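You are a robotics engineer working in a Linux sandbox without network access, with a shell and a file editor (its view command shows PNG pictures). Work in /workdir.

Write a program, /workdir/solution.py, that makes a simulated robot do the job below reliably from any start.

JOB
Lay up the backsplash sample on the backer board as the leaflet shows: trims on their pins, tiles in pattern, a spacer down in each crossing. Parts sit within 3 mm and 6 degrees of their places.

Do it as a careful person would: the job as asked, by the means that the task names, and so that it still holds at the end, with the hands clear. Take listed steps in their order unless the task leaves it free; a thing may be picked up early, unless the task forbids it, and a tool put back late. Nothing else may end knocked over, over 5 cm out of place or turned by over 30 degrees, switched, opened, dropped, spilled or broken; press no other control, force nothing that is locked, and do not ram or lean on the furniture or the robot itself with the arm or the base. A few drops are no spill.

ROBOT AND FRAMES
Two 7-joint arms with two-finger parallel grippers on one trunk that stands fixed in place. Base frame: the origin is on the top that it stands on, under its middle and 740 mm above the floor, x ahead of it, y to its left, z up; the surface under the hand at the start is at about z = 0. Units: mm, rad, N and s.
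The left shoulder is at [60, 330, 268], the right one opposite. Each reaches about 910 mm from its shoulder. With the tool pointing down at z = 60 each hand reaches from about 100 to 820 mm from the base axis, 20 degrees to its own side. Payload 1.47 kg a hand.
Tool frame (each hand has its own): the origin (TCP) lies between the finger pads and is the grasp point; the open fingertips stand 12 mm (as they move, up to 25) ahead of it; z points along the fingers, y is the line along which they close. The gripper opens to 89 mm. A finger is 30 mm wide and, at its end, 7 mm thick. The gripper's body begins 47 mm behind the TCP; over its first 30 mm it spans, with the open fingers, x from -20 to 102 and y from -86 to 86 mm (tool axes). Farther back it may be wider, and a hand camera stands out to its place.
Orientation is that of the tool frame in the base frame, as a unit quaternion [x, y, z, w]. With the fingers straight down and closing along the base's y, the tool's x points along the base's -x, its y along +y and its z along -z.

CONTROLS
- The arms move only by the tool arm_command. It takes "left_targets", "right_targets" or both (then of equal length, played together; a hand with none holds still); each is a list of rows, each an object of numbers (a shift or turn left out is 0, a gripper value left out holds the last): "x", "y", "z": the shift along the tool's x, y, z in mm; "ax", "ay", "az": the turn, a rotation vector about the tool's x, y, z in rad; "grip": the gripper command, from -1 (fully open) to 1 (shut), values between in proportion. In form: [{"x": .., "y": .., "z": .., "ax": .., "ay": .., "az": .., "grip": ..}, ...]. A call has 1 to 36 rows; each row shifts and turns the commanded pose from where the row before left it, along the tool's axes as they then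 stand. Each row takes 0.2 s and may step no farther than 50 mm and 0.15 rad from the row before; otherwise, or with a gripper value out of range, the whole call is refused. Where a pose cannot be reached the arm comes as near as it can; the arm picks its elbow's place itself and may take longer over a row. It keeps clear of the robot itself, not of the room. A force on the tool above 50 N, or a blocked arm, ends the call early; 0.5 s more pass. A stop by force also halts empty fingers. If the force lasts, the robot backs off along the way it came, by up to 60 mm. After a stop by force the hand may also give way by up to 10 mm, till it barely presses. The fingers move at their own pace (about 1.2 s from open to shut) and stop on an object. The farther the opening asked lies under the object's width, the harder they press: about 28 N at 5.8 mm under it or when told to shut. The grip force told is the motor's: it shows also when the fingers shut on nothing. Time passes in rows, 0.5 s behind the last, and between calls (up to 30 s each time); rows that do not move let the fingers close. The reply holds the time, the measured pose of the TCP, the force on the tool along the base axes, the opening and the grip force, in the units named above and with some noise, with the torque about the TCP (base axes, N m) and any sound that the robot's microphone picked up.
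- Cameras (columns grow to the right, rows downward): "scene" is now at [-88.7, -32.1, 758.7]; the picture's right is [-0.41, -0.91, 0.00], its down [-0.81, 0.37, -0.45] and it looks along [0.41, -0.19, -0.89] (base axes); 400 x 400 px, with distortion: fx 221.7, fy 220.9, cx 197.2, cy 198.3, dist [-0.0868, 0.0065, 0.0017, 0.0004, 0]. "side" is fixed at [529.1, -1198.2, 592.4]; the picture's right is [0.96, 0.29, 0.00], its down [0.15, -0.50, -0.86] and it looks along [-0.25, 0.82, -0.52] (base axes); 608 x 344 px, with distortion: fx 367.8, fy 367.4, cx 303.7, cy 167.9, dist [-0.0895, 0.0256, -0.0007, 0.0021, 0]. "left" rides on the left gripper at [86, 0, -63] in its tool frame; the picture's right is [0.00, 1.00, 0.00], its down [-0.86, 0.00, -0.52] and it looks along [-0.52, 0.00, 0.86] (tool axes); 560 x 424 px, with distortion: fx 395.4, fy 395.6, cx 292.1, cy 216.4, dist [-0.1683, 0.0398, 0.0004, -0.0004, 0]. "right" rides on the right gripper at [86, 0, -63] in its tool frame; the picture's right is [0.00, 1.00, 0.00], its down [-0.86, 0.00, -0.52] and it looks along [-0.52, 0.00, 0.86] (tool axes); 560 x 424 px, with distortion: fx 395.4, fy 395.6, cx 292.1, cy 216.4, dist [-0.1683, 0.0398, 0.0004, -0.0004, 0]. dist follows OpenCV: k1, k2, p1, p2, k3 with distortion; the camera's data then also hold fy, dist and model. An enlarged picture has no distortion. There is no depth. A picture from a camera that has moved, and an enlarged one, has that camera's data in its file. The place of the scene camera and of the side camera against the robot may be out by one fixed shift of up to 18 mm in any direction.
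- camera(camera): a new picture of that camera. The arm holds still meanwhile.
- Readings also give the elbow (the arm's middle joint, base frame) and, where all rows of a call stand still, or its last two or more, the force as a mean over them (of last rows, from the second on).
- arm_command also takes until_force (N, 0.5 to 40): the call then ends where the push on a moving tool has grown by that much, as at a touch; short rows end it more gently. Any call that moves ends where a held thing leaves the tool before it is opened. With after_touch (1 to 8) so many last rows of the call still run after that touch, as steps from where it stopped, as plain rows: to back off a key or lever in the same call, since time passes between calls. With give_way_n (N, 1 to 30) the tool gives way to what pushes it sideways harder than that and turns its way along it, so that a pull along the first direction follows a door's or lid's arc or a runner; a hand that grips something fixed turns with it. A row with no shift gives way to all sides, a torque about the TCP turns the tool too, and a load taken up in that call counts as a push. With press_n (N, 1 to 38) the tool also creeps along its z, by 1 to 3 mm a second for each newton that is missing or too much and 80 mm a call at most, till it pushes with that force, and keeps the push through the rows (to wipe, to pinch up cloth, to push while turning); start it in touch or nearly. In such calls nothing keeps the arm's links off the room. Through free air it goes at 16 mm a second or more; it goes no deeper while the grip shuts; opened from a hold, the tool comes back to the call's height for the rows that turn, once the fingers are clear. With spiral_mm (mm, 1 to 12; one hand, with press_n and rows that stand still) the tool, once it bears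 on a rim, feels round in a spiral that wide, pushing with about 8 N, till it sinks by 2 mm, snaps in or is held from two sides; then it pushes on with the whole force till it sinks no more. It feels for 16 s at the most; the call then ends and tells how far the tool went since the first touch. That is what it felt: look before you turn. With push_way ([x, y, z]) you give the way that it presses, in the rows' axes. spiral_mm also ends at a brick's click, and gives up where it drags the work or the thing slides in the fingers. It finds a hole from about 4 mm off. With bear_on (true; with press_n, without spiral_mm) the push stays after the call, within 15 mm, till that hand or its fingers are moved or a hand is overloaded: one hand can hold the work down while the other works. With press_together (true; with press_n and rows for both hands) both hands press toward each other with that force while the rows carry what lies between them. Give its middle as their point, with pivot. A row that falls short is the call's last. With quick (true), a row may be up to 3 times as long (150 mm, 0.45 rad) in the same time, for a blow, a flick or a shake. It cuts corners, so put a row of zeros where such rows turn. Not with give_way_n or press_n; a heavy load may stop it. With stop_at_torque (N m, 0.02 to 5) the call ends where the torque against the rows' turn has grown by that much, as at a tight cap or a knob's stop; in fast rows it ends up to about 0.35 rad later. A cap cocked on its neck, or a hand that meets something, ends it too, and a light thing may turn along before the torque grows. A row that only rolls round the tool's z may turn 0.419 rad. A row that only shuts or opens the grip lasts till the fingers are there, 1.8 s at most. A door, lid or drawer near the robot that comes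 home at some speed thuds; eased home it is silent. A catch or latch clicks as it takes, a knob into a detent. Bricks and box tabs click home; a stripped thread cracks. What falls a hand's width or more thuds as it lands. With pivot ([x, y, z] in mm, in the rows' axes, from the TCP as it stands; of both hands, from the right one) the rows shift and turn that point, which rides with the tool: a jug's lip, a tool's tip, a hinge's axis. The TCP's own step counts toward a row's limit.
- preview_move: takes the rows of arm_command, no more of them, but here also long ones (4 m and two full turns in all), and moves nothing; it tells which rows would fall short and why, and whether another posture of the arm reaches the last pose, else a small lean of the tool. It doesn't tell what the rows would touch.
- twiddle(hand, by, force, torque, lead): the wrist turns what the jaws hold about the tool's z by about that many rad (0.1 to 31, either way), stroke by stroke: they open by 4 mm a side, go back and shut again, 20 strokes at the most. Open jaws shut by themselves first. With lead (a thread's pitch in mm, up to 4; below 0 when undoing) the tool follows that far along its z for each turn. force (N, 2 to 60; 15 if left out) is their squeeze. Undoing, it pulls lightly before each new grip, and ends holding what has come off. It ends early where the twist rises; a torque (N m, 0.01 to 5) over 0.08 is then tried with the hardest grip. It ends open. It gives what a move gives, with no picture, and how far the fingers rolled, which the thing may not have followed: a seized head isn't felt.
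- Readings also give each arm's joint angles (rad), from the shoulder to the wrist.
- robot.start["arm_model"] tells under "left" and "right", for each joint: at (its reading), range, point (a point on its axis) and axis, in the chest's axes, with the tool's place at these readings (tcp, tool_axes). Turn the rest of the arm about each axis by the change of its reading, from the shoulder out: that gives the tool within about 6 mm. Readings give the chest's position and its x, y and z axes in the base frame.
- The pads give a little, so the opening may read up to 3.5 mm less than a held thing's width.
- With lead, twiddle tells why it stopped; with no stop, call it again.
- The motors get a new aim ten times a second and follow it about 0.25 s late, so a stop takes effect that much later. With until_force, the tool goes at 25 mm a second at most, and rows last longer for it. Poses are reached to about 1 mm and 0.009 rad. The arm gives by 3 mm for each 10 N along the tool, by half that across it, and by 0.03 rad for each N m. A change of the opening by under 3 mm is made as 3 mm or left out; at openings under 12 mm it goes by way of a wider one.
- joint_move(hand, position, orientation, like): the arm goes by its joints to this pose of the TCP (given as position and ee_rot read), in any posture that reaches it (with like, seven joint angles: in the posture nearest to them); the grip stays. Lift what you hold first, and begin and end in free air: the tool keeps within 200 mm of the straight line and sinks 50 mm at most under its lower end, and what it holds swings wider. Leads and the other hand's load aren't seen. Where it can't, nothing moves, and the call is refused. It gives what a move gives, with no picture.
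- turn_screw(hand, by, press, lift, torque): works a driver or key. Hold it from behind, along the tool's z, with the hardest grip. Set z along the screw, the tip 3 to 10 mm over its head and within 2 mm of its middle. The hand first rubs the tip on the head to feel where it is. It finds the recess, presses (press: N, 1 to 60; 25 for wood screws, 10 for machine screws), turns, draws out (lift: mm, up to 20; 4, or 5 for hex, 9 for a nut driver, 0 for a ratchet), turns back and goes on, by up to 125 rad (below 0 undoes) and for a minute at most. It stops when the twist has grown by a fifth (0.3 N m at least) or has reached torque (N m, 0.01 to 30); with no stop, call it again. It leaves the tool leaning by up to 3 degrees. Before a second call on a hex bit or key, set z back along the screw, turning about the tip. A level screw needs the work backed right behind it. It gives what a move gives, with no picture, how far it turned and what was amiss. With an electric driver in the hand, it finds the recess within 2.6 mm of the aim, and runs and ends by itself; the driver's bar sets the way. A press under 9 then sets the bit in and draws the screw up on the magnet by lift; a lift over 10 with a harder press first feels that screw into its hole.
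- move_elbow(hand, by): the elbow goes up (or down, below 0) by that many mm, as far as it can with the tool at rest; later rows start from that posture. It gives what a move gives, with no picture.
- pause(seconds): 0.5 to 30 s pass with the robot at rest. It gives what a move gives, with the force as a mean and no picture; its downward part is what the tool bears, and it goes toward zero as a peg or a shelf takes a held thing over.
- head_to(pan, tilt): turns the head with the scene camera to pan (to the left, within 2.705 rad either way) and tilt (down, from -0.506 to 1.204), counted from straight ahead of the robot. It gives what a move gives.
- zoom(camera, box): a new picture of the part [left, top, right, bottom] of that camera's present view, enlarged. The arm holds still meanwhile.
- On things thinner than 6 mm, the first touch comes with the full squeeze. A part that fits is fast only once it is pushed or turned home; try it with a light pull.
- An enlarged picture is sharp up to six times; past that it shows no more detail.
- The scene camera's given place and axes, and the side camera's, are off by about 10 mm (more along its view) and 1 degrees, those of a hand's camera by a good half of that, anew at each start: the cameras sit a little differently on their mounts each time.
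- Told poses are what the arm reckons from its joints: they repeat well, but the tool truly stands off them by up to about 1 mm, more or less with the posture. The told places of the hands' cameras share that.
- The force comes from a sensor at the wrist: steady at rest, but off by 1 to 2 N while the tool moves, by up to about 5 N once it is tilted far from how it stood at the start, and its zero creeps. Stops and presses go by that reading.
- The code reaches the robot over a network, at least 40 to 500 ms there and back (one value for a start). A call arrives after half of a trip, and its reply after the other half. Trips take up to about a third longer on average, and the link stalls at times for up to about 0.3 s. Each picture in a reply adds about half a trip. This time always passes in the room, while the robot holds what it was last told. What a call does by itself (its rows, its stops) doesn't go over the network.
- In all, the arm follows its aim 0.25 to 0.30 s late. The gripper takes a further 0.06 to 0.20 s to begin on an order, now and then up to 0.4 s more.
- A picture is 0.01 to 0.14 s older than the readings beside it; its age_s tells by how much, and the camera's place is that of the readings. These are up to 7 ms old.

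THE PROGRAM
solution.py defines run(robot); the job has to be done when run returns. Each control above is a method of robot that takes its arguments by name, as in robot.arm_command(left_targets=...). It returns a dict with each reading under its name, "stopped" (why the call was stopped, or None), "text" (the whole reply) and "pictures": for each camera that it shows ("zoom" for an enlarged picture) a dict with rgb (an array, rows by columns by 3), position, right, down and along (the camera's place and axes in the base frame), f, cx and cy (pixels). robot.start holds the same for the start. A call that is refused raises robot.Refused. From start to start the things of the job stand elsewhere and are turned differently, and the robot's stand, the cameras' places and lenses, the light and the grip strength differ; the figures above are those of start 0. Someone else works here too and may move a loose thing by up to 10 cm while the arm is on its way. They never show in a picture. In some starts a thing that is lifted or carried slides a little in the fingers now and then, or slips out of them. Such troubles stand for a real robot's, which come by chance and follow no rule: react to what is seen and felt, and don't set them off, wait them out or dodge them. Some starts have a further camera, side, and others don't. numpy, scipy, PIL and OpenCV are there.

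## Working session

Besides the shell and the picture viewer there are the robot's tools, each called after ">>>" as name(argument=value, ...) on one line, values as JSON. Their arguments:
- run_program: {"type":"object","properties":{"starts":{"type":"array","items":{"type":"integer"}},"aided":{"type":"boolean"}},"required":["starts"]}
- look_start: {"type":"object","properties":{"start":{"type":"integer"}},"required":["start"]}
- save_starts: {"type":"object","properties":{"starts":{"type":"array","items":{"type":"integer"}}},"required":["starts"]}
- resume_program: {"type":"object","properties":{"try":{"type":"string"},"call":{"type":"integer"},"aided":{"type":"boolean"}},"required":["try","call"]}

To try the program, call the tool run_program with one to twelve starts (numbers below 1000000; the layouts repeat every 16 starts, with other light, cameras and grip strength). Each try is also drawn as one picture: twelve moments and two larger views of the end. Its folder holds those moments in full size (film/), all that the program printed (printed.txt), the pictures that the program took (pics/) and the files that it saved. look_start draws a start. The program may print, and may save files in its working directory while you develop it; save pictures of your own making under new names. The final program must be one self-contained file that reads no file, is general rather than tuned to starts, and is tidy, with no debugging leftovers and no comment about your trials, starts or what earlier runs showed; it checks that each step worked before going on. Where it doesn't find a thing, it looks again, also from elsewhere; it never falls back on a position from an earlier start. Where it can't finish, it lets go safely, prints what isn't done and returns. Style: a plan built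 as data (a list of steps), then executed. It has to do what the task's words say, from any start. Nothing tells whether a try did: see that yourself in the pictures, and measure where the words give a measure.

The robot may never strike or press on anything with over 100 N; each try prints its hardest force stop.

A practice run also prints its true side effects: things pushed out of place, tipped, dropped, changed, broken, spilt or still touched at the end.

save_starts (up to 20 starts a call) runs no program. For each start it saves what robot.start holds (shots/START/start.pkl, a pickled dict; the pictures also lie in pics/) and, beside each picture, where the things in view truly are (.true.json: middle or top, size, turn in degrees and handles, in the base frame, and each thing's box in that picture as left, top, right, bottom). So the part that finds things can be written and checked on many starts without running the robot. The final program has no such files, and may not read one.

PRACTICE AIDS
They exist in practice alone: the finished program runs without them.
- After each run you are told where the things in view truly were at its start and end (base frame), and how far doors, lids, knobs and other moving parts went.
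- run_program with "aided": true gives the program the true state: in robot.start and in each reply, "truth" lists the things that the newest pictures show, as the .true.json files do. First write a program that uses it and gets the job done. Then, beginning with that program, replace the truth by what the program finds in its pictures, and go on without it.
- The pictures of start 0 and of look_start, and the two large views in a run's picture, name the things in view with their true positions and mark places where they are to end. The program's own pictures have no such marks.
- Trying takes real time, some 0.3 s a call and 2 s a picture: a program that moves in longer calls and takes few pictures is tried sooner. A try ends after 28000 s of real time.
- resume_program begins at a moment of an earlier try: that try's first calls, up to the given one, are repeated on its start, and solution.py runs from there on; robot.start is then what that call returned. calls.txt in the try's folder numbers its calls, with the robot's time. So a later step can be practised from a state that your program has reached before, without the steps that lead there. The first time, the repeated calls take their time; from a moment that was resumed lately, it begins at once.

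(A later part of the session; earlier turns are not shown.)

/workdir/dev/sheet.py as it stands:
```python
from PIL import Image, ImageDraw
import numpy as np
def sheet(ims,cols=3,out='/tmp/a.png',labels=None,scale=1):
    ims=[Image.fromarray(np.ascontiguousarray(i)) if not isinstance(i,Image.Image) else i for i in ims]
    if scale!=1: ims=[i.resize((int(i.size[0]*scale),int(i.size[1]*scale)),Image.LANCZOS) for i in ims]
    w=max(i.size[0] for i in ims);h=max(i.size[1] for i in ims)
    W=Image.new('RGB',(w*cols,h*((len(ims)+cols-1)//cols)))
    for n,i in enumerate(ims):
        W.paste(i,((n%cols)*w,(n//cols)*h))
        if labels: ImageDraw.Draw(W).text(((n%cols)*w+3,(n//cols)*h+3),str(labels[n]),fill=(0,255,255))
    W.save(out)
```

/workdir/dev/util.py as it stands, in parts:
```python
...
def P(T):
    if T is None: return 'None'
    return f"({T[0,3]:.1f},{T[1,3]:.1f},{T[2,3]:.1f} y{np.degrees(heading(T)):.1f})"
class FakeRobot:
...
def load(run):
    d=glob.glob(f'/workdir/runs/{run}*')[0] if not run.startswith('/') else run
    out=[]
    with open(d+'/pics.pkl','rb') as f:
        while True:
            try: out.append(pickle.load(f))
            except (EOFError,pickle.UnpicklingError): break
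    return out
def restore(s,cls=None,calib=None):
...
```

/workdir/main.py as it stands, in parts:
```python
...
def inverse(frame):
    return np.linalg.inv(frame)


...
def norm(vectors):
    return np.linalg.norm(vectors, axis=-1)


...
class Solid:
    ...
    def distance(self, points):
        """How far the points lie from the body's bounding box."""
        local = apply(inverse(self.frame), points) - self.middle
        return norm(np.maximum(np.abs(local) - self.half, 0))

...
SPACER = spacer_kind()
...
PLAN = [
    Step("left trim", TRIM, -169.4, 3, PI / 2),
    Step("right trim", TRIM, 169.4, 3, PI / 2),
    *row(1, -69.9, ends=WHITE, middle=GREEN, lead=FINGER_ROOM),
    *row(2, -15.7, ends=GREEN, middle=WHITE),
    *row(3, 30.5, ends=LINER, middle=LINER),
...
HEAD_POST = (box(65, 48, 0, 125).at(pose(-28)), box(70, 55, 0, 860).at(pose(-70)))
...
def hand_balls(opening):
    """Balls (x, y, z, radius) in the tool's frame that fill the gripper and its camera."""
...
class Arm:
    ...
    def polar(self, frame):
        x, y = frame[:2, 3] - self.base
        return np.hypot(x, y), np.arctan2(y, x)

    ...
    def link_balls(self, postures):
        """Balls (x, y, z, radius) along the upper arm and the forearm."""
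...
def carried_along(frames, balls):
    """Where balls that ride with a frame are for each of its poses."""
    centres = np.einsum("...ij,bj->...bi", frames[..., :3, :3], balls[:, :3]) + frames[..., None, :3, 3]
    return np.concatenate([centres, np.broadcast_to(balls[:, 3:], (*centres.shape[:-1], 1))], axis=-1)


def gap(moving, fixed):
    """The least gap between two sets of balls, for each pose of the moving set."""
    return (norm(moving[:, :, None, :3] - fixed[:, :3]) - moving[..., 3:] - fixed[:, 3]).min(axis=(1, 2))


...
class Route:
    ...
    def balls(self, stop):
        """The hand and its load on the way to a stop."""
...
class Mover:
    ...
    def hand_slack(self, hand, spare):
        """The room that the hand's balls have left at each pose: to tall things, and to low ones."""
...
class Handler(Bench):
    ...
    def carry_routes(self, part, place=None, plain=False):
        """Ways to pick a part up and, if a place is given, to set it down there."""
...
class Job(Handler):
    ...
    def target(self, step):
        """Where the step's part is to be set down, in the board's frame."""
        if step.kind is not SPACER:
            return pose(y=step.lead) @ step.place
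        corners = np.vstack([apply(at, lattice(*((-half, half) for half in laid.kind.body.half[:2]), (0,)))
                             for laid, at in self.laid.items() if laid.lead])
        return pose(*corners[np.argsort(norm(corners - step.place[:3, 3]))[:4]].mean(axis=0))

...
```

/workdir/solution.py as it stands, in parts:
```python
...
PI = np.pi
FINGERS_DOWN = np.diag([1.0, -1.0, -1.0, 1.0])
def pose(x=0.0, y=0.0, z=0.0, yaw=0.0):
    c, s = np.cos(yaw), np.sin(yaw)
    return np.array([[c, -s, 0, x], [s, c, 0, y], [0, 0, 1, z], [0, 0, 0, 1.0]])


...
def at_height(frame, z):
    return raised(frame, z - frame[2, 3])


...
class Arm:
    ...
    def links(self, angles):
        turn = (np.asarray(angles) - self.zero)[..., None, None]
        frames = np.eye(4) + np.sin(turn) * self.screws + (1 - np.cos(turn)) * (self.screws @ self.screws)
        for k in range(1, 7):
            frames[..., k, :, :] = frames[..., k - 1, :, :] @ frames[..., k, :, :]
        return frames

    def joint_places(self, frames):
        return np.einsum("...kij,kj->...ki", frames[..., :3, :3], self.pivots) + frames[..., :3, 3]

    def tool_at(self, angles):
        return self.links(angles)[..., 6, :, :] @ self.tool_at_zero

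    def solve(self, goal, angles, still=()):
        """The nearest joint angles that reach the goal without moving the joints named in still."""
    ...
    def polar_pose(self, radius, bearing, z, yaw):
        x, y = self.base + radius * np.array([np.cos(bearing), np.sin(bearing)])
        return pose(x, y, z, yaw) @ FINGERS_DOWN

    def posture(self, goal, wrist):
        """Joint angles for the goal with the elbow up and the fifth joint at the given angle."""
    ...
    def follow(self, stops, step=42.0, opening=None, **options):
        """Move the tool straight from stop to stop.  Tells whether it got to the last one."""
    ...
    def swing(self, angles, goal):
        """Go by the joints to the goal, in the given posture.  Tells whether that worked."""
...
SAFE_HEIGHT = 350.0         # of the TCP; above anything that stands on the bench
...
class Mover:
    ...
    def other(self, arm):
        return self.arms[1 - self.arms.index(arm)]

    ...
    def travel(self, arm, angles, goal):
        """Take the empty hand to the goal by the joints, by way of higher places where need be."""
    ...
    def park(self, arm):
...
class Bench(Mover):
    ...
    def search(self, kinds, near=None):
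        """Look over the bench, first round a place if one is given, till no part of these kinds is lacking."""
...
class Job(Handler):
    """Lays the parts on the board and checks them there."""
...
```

View /tmp/a.png

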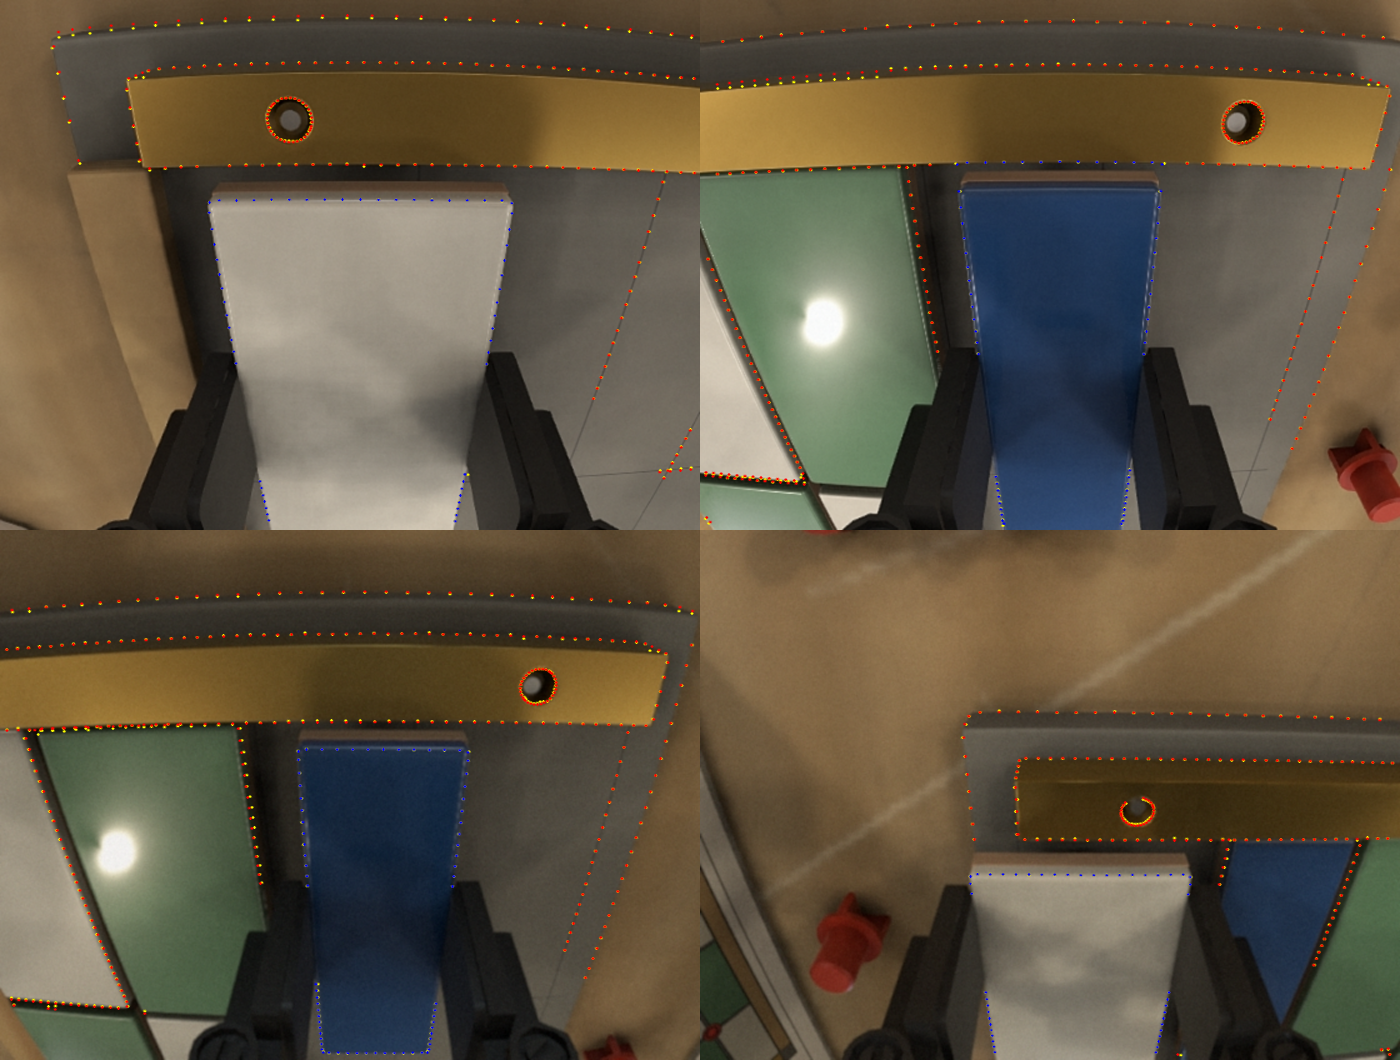

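```bash
cd /workdir && cat dev/build.py; cat > dev/probe.py <<'E'

def run(robot):
    import re, pickle
    job = Job(robot); L, R = job.arms; out = []
    for arm in job.arms: arm.follow([at_height(arm.aim, SAFE_HEIGHT)])
    job.park(R); job.park(L)
    def limit(arm, path, tag):
        rows = arm.rows(path)
        t = robot.preview_move(**{arm.side + '_targets': rows})['text']
        m = re.search(r'fall short: row (\d+)[^(]*\(row \d+: ([^;]*)', t)
        out.append(dict(tag=tag, side=arm.side, path=path, row=int(m.group(1)) if m else None, why=m.group(2) if m else '', angles=arm.angles, other=job.other(arm).angles))
    be = -np.radians(95)
    parks = {'A': R.angles}
    g = R.polar_pose(520, be, 360, be); parks['B'] = R.posture(g, 0.0)
    g = R.polar_pose(400, be, 400, be); q = R.angles.copy()
    for k in range(40):
        q[0] += R.sense * -0.035; q[2] -= R.sense * -0.035; q[1] = min(q[1] + 0.02, 0.35)
        q2 = R.solve(g, q, still=(0,))
        if q2 is not None: q = q2
    parks['C'] = q
    for yaw in (0, -PI / 2):
        goal = pose(330, -150, 360, yaw) @ FINGERS_DOWN
        print(job.travel(L, L.posture(goal, 0.0), goal))
        for name, q in parks.items():
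            print(name, R.swing(q, R.tool_at(q)), R.angles.round(2), R.joint_places(R.links(R.angles))[[3, 5]].round())
            for bearing in (60, 20, -10):
                for z in (35, 110):
                    way = np.array([np.cos(np.radians(bearing)), np.sin(np.radians(bearing))])
                    path = [pose(*(R.base + r * way), z, yaw) @ FINGERS_DOWN for r in range(280, 100, -6)]
                    limit(L, path, (name, bearing, z, round(yaw, 1)))
    R.swing(parks['A'], R.tool_at(parks['A']))
    for yaw in (0, -PI / 2, PI / 2, PI):
        for bearing in (0, 45, 80):
            for z in (30, 100):
                way = np.array([np.cos(np.radians(bearing)), np.sin(np.radians(bearing))])
                path = [pose(330, -100, 200, yaw / 2 - 0.7) @ FINGERS_DOWN] + [pose(*(np.array([-33, 0]) - way * (0, 2) * r + r * way), z, yaw) @ FINGERS_DOWN for r in range(220, 30, -6)]
                limit(L, path, ('post', bearing, z, round(yaw, 1)))
    pickle.dump(out, open('probe.pkl', 'wb'))
E
python3 dev/build.py probe && tail -5 solution.py
```

```text
import glob,sys
src=''.join(open(f).read() for f in sorted(glob.glob('/workdir/src/p*.py')))
open('/workdir/main.py','w').write(src)
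if len(sys.argv)>1 and sys.argv[1]=='final': open('/workdir/solution.py','w').write(src)
elif len(sys.argv)>1: open('/workdir/solution.py','w').write(src+''.join(open(f'/workdir/dev/{h}.py').read() for h in sys.argv[1:]))
            for z in (30, 100):
                way = np.array([np.cos(np.radians(bearing)), np.sin(np.radians(bearing))])
                path = [pose(330, -100, 200, yaw / 2 - 0.7) @ FINGERS_DOWN] + [pose(*(np.array([-33, 0]) - way * (0, 2) * r + r * way), z, yaw) @ FINGERS_DOWN for r in range(220, 30, -6)]
                limit(L, path, ('post', bearing, z, round(yaw, 1)))
    pickle.dump(out, open('probe.pkl', 'wb'))
```

>>> run_program(starts=[103])

```text
start 103: the program ran to its end; ended at 51 s after 76 calls; force stops 0; side effects: none; picture: runs/011_start103/film.png
truly, at the start (base frame, mm): backer board middle [280.0, -385.0, 11.0], turned -88.0 degrees; edge trim middle [190.0, -825.0, 6.0], turned 113.0 degrees; edge trim middle [8.0, -577.0, 6.0], turned 150.0 degrees; wall tile middle [258.0, -707.0, 5.0], turned 177.0 degrees; wall tile middle [465.0, 52.0, 5.0], turned 92.0 degrees; wall tile middle [290.0, 24.0, 5.0], turned -80.0 degrees; wall tile middle [453.0, -160.0, 5.0], turned -94.0 degrees; wall tile middle [579.0, -68.0, 5.0], turned -164.0 degrees; wall tile middle [366.0, 20.0, 5.0], turned -93.0 degrees; liner tile middle [442.0, -572.0, 5.0], turned -91.0 degrees; liner tile middle [486.0, -787.0, 5.0], turned 3.0 degrees; liner tile middle [399.0, -863.0, 5.0], turned -163.0 degrees; wall tile middle [129.0, 62.0, 5.0], turned 10.0 degrees; wall tile middle [333.0, -115.0, 5.0], turned -92.0 degrees; wall tile middle [62.0, -173.0, 5.0], turned 176.0 degrees; cross spacer middle [444.0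, -309.0, 14.0], turned 142.0 degrees
truly, at the end (base frame, mm): backer board middle [280.0, -385.0, 11.0], turned -88.0 degrees; edge trim middle [190.0, -825.0, 6.0], turned 113.0 degrees; edge trim middle [8.0, -577.0, 6.0], turned 150.0 degrees; wall tile middle [258.0, -707.0, 5.0], turned 177.0 degrees; wall tile middle [465.0, 52.0, 5.0], turned 92.0 degrees; wall tile middle [290.0, 24.0, 5.0], turned -80.0 degrees; wall tile middle [453.0, -160.0, 5.0], turned -94.0 degrees; wall tile middle [579.0, -68.0, 5.0], turned -164.0 degrees; wall tile middle [366.0, 20.0, 5.0], turned -93.0 degrees; liner tile middle [442.0, -572.0, 5.0], turned -91.0 degrees; liner tile middle [486.0, -787.0, 5.0], turned 3.0 degrees; liner tile middle [399.0, -863.0, 5.0], turned -163.0 degrees; wall tile middle [129.0, 62.0, 5.0], turned 10.0 degrees; wall tile middle [333.0, -115.0, 5.0], turned -92.0 degrees; wall tile middle [62.0, -173.0, 5.0], turned 176.0 degrees; cross spacer middle [444.0, -309.0, 14.0], turned 142.0 degrees
True
A True [-1.55 -0.24 -0.09  1.79 -0.02  1.58  0.02] [[  55. -312.  565.]
 [  30. -653.  647.]]
B True [-1.54  0.16 -0.13  1.46  0.02  1.52 -0.01] [[  56. -429.  549.]
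 [  23. -774.  607.]]
C True [-2.83 -0.45  0.88  1.78  0.34  1.65 -0.32] [[ 164. -339.  547.]
 [  55. -658.  646.]]
True
A True [-1.5  -0.24 -0.13  1.79 -0.03  1.59  0.03] [[  52. -313.  565.]
 [  29. -653.  647.]]
B True [-1.62  0.15 -0.05  1.48  0.01  1.51 -0.01] [[  53. -427.  550.]
 [  22. -772.  607.]]
C True [-2.83 -0.44  0.88  1.78  0.34  1.65 -0.31] [[ 163. -340.  547.]
 [  55. -659.  647.]]
```

```bash
cd /workdir && cat > /tmp/pr.py <<'E'
import sys; sys.path.insert(0,'/workdir/dev')
from util import *
O=pickle.load(open('runs/011_start103/probe.pkl','rb'))
j=Job(FakeRobot(7)); L,R=j.arms
for o in O:
    if o['row'] is None: print(o['tag'],'none'); continue
    T=o['path'][o['row']-1]
    q=L.posture(T,0.0)
    if q is None: print(o['tag'],'noik',o['row'],o['why']); continue
    hand=carried_along(L.tool_at(q[None]),hand_balls(88.9)); links=L.link_balls(q[None]); rest=R.link_balls(o['other'])
    d=norm(links[0][:,None,:3]-rest[:,:3])-links[0][:,3:]-rest[:,3]; dh=norm(hand[0][:,None,:3]-rest[:,:3])-hand[0][:,3:]-rest[:,3]
    post=[round(float((s.distance(hand[...,:3])-hand[...,3]).min())) for s in HEAD_POST]
    if o['tag'][0]=='post': print(o['tag'],o['row'],P(T),o['why'][14:],post,[round(float((s.distance(links[...,:3])-links[...,3]).min())) for s in HEAD_POST])
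    elif o['tag'][0]!='C': print(o['tag'],'r%.0f'%R.polar(T)[0],o['why'][14:],'col %.0f'%gap(hand,R.column)[0],'hand %.0f'%dh.min(),*np.unravel_index(dh.argmin(),dh.shape),'links %.0f'%d.min(),*np.unravel_index(d.argmin(),d.shape))
E
python3 /tmp/pr.py
```

```text
('A', 60, 35, 0) r136 meet the robot's body col 13 hand 19 22 0 links 75 11 0
('A', 60, 110, 0) r148 meet the other arm col 25 hand 28 22 1 links 82 11 1
('A', 20, 35, 0) r166 meet the other arm col 67 hand 49 22 0 links 62 11 0
('A', 20, 110, 0) r172 meet the other arm col 77 hand 55 22 1 links 65 11 1
('A', -10, 35, 0) noik 1 the arm is stretched
('A', -10, 110, 0) noik 1 the arm is stretched
('B', 60, 35, 0) r136 meet the robot's body col 13 hand 19 22 0 links 75 11 0
('B', 60, 110, 0) r124 meet the other arm col 3 hand 10 17 0 links 83 11 0
('B', 20, 35, 0) r154 meet the other arm col 55 hand 37 22 0 links 52 11 0
('B', 20, 110, 0) r160 meet the other arm col 65 hand 48 20 0 links 76 11 1
('B', -10, 35, 0) noik 1 the arm is stretched
('B', -10, 110, 0) noik 1 the arm is stretched
('C', -10, 35, 0) noik 1 the arm is stretched
('C', -10, 110, 0) noik 1 the arm is stretched
('A', 60, 35, -1.6) r148 meet the robot's body col 11 hand 31 22 0 links 86 11 0
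('A', 60, 110, -1.6) r154 meet the other arm col 16 hand 31 19 0 links 88 11 1
('A', 20, 35, -1.6) r166 meet the other arm col 34 hand 49 22 0 links 62 11 0
('A', 20, 110, -1.6) r172 meet the other arm col 41 hand 53 17 0 links 65 11 1
('A', -10, 35, -1.6) noik 1 the arm is stretched
('A', -10, 110, -1.6) noik 1 the arm is stretched
('B', 60, 35, -1.6) r148 meet the robot's body col 11 hand 31 22 0 links 86 11 0
('B', 60, 110, -1.6) r136 meet the other arm col 1 hand 17 19 0 links 93 11 0
('B', 20, 35, -1.6) r160 meet the other arm col 29 hand 43 22 0 links 57 11 0
('B', 20, 110, -1.6) r166 meet the other arm col 35 hand 47 17 0 links 81 11 1
('B', -10, 35, -1.6) noik 1 the arm is stretched
('B', -10, 110, -1.6) noik 1 the arm is stretched
('C', -10, 35, -1.6) noik 1 the arm is stretched
('C', -10, 110, -1.6) noik 1 the arm is stretched
('post', 0, 30, 0) 22 (67.0,0.0,30.0 y0.0) meet the robot's body [-6, 19] [99, 11]
('post', 0, 100, 0) 25 (49.0,0.0,100.0 y0.0) meet the robot's body [-3, 1] [166, -2]
('post', 45, 30, 0) 19 (50.4,-83.4,30.0 y0.0) meet the robot's body [-17, 10] [95, -6]
('post', 45, 100, 0) 23 (33.5,-66.5,100.0 y0.0) meet the robot's body [-9, -13] [164, -19]
('post', 80, 30, 0) 2 (5.2,-216.7,30.0 y0.0) meet the robot's body [82, 75] [120, -34]
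('post', 80, 100, 0) 2 (5.2,-216.7,100.0 y0.0) meet the other arm [88, 75] [182, -37]
('post', 0, 30, -1.6) 15 (109.0,0.0,30.0 y-90.0) meet the robot's body [-14, 23] [108, 42]
('post', 0, 100, -1.6) 19 (85.0,0.0,100.0 y-90.0) meet the robot's body [-9, -1] [169, 24]
('post', 45, 30, -1.6) 24 (29.2,-62.2,30.0 y-90.0) meet the robot's body [-21, -28] [94, -23]
('post', 45, 100, -1.6) 29 (8.0,-41.0,100.0 y-90.0) meet the robot's body [-9, -40] [164, -39]
('post', 80, 30, -1.6) 2 (5.2,-216.7,30.0 y-90.0) meet the robot's body [131, 114] [120, -34]
('post', 80, 100, -1.6) 2 (5.2,-216.7,100.0 y-90.0) meet the other arm [149, 114] [183, -37]
('post', 0, 30, 1.6) 15 (109.0,0.0,30.0 y90.0) meet the robot's body [-14, 23] [108, 42]
('post', 0, 100, 1.6) noik 19 the arm would meet the robot's body
('post', 45, 30, 1.6) noik 23 the arm would meet the robot's body
('post', 45, 100, 1.6) noik 21 joint 1, 7 at its end (1 is at the shoulder)
('post', 80, 30, 1.6) noik 2 the arm would meet the robot's body
('post', 80, 100, 1.6) noik 2 the arm would meet the other arm
('post', 0, 30, 3.1) 2 (187.0,0.0,30.0 y180.0) meet the robot's body [41, 78] [139, 97]
('post', 0, 100, 3.1) 2 (187.0,0.0,100.0 y180.0) meet the robot's body [54, 78] [196, 97]
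('post', 45, 30, 3.1) 2 (122.6,-155.6,30.0 y180.0) meet the robot's body [73, 84] [115, 37]
('post', 45, 100, 3.1) 2 (122.6,-155.6,100.0 y180.0) meet the robot's body [80, 84] [179, 37]
('post', 80, 30, 3.1) 2 (5.2,-216.7,30.0 y180.0) meet the robot's body [82, 75] [120, -34]
('post', 80, 100, 3.1) 2 (5.2,-216.7,100.0 y180.0) meet the robot's body [88, 75] [183, -37]
```

```bash
cd /workdir && dev/L 010_start100 1015 1200 | grep -v "fit_board\|feel" | head -40; dev/L 010_start0 1395 1455 | grep "note\|SETB\|pick_up" | head -20; cat > /tmp/s.py <<'E'
import sys; sys.path.insert(0,'/workdir/dev')
from util import *
for run in ('010_start0','010_start100'):
    S=load(run); b,pic=restore(S[-1])
    print([(p.kind.name,P(inverse(b.board)@p.at)) for p in b.loose])
    step=[s for s in PLAN if s not in b.laid][0]; place=b.board@b.target(step); print(step.name,P(b.target(step)))
    for r in b.carry_routes([p for p in b.loose if p.kind is SPACER][0],place)[:32:3]:
        print([np.round(b.hand_slack(carried_along(stop[None],r.balls(k)),r.part),1).ravel().tolist() for k,stop in enumerate(r.stops)][1:],P(inverse(b.board)@r.stops[-1]))
E
python3 /tmp/s.py | cut -c1-420
```

```text
[1016.4 c833] picture #204 right
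[1016.4 c833] gauge #204 green tile (0.9,76.7,10.9 y-0.2) 81/83 pin25 TRUE [389.0, -291.0, 17.0] y-90.0 t0
[1016.4 c833] carry_out ===== row 4, middle green tile: (0.9,76.7,12.0 y-0.2) misfit 0.86
[1018.5 c835] enter 384 routes -> right cost 0.7 (460.3,-292.7,100.0 y54.5) (460.3,-292.7,37.1 y54.5) (460.3,-292.7,82.1 y54.5) (268.7,-235.1,82.1 y44.8) (268.7,-235.1,64
[1018.5 c836] picture #205 right
[1018.5 c836] note wanted (460.0,-293.3,0.0 y9.2) #205 green:0 white:1 blue :0 trim:0 space:6
[1020.2 c838] enter 64 routes -> right cost 0.7 (460.0,-293.3,100.0 y54.2) (460.0,-293.3,37.1 y54.2) (460.0,-293.3,82.1 y54.2) (268.7,-235.1,82.1 y44.8) (268.7,-235.1,64.
[1021.3 c840] picture #206 right
[1021.3 c840] note wanted (460.0,-293.1,0.0 y8.7) #206 green:0 white:1 blue :0 trim:0 space:6
[1026.3 c842] pick_up spacer (460.0,-293.1,0.0 y8.7) hold (0.0,0.0,37.1 y45.0) w 14.0 TRUE [389.0, -291.0, 17.0] y-90.0 t0
[1029.8 c844] picture #207 right
[1029.8 c844] in_hand #207 hold (0.5,0.5,38.0 y44.5 tilt-0.1,2.0) 48/48 pin33
[1029.8 c844] line_up goal (267.7,-236.2,49.0 y44.9) from (268.4,-234.8,64.8 y44.9)
[1036.2 c850] picture #208 right
[1036.2 c850] gauge #208 spacer (-53.4,-43.1,11.5 y1.1) 55/64 pin51 TRUE [296.0, -182.0, 17.0] y-90.0 t0
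[1036.2 c850] carry_out ===== left spacer over row 1: (-53.4,-43.1,12.0 y1.1) misfit 0.69
[1036.2 c850] move_aside -> False
[1036.2 c850] drag_clear -> False
[1036.2 c850] SETBACK no spacer can be brought to its place
[1037.6 c851] move_aside -> False
[1037.6 c851] drag_clear -> False
[1037.6 c851] SETBACK no spacer can be brought to its place
[1037.6 c851] move_aside -> False
[1037.6 c851] drag_clear -> False
[1037.6 c851] SETBACK no spacer can be brought to its place
[1037.6 c851] move_aside -> False
[1037.6 c851] drag_clear -> False
[1037.6 c851] SETBACK no spacer can be brought to its place
[1037.6 c851] move_aside -> False
[1037.6 c851] drag_clear -> False
[1037.6 c851] SETBACK no spacer can be brought to its place
[1037.6 c851] move_aside -> False
[1037.6 c851] drag_clear -> False
[1037.6 c851] SETBACK no spacer can be brought to its place
[1037.6 c851] move_aside -> False
[1037.6 c851] drag_clear -> False
[1037.6 c851] SETBACK no spacer can be brought to its place
[1037.6 c851] move_aside -> False
[1037.6 c851] drag_clear -> False
[1037.6 c851] SETBACK no spacer can be brought to its place
[1405.8 c914] SETBACK the green tile came to lie askew
[1409.0 c918] note wanted (388.0,-274.5,12.0 y-90.0) #219 green:1 white:0 blue :0 trim:0 space:6
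[1414.4 c922] note wanted (387.6,-274.9,12.0 y-90.0) #220 green:1 white:0 blue :0 trim:0 space:6
[1420.7 c924] pick_up green tile (387.6,-274.9,12.0 y-90.0) hold (0.0,0.0,25.5 y0.0) w 49.9 TRUE [388.0, -275.0, 17.0] y-90.0 t0
[1431.0 c932] SETBACK the green tile came to lie askew
[1434.8 c936] note wanted (388.3,-273.7,12.0 y-90.0) #223 green:1 white:0 blue :0 trim:0 space:6
[1439.5 c940] note wanted (388.3,-273.8,12.0 y-90.0) #224 green:1 white:0 blue :1 trim:0 space:6
[1445.8 c942] pick_up green tile (388.3,-273.8,12.0 y-90.0) hold (0.0,0.0,25.5 y0.0) w 49.9 TRUE [388.0, -274.0, 17.0] y-90.0 t0
[('spacer', '(-151.4,-188.0,0.0 y92.6)'), ('spacer', '(-46.5,149.9,0.0 y91.2)'), ('spacer', '(-122.6,161.5,0.0 y75.0)'), ('spacer', '(189.2,174.4,0.0 y73.1)'), ('spacer', '(263.2,189.6,0.0 y50.3)'), ('spacer', '(243.1,-124.5,0.0 y76.9)'), ('blue liner', '(52.0,36.2,19.8 y179.0)'), ('green tile', '(1.5,76.3,12.0 y0.2)')]
row 4, middle green tile (0.0,87.7,12.0 y0.0)
[[50.1, 11.2], [59.9, 56.2], [113.7, 24.0], [106.3, 6.0], [97.0, 2.6]] (0.0,87.7,49.1 y-0.0)
[[50.1, 11.2], [59.9, 56.2], [113.7, 24.0], [107.2, 6.0], [105.7, 2.6]] (0.0,87.7,49.1 y-90.0)
[[42.0, 11.2], [47.7, 56.2], [113.3, 24.0], [105.6, 6.0], [99.5, 2.6]] (0.0,87.7,49.1 y-135.0)
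[[45.1, 11.2], [51.6, 56.2], [113.7, 24.0], [106.3, 6.0], [97.0, 2.6]] (0.0,87.7,49.1 y180.0)
[[-8.6, 11.2], [3.4, 56.2], [97.6, 24.0], [88.6, 6.0], [81.1, 2.6]] (0.0,87.7,49.1 y135.0)
[[-8.6, 11.2], [3.4, 56.2], [99.8, 24.0], [90.8, 6.0], [83.3, 2.6]] (0.0,87.7,49.1 y45.0)
[[42.6, 11.2], [44.0, 56.2], [113.7, 24.0], [106.3, 6.0], [97.0, 2.6]] (0.0,87.7,49.1 y-0.0)
[[42.0, 11.2], [47.7, 56.2], [113.4, 24.0], [105.6, 6.0], [99.7, 2.6]] (0.0,87.7,49.1 y-45.0)
[[49.3, 11.2], [58.7, 56.2], [113.7, 24.0], [107.2, 6.0], [105.7, 2.6]] (0.0,87.7,49.1 y-90.0)
[[49.3, 11.2], [58.7, 56.2], [113.7, 24.0], [106.3, 6.0], [97.0, 2.6]] (0.0,87.7,49.1 y180.0)
[[65.4, 11.2], [78.5, 56.2], [97.6, 24.0], [88.6, 6.0], [81.1, 2.6]] (0.0,87.7,49.1 y135.0)
[('spacer', '(-375.4,144.8,0.0 y93.3)'), ('spacer', '(110.7,162.0,0.0 y92.2)'), ('spacer', '(-297.0,225.3,0.0 y107.8)'), ('spacer', '(238.4,100.4,0.0 y99.4)'), ('spacer', '(239.5,142.4,0.0 y94.5)'), ('white tile', '(-81.5,51.2,12.0 y-89.6)'), ('spacer', '(-54.3,-43.0,12.0 y-0.0)')]
left spacer over row 1 (-54.3,-43.0,12.0 y0.0)
[[136.3, 11.2], [147.9, 56.2], [119.6, 5.0], [120.4, -10.0], [119.6, -2.0]] (-54.3,-43.0,49.1 y-0.0)
[[136.3, 11.2], [147.9, 56.2], [80.4, 5.0], [81.4, -10.0], [80.6, -2.0]] (-54.3,-43.0,49.1 y-90.0)
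[[136.5, 11.2], [147.2, 56.2], [118.9, 5.0], [119.7, -10.0], [118.9, -3.7]] (-54.3,-43.0,49.1 y-135.0)
[[152.5, 11.2], [161.6, 56.2], [119.6, 5.0], [120.4, -10.0], [119.6, -2.0]] (-54.3,-43.0,49.1 y180.0)
[[150.0, 11.2], [160.4, 56.2], [132.7, 5.0], [133.0, -10.0], [130.8, -3.7]] (-54.3,-43.0,49.1 y135.0)
[[150.0, 11.2], [160.4, 56.2], [118.9, 5.0], [119.7, -10.0], [118.9, -3.7]] (-54.3,-43.0,49.1 y45.0)
[[136.3, 11.2], [147.9, 56.2], [119.6, 5.0], [120.4, -10.0], [119.6, -2.0]] (-54.3,-43.0,49.1 y-0.0)
[[136.5, 11.2], [147.2, 56.2], [76.7, 5.0], [77.7, -10.0], [76.9, -3.7]] (-54.3,-43.0,49.1 y-45.0)
[[96.6, 11.2], [114.3, 56.2], [80.4, 5.0], [81.4, -10.0], [80.6, -2.0]] (-54.3,-43.0,49.1 y-90.0)
[[96.6, 11.2], [114.3, 56.2], [119.6, 5.0], [120.4, -10.0], [119.6, -2.0]] (-54.3,-43.0,49.1 y180.0)
[[90.8, 11.2], [100.5, 56.2], [132.7, 5.0], [133.0, -10.0], [130.8, -3.7]] (-54.3,-43.0,49.1 y135.0)
```

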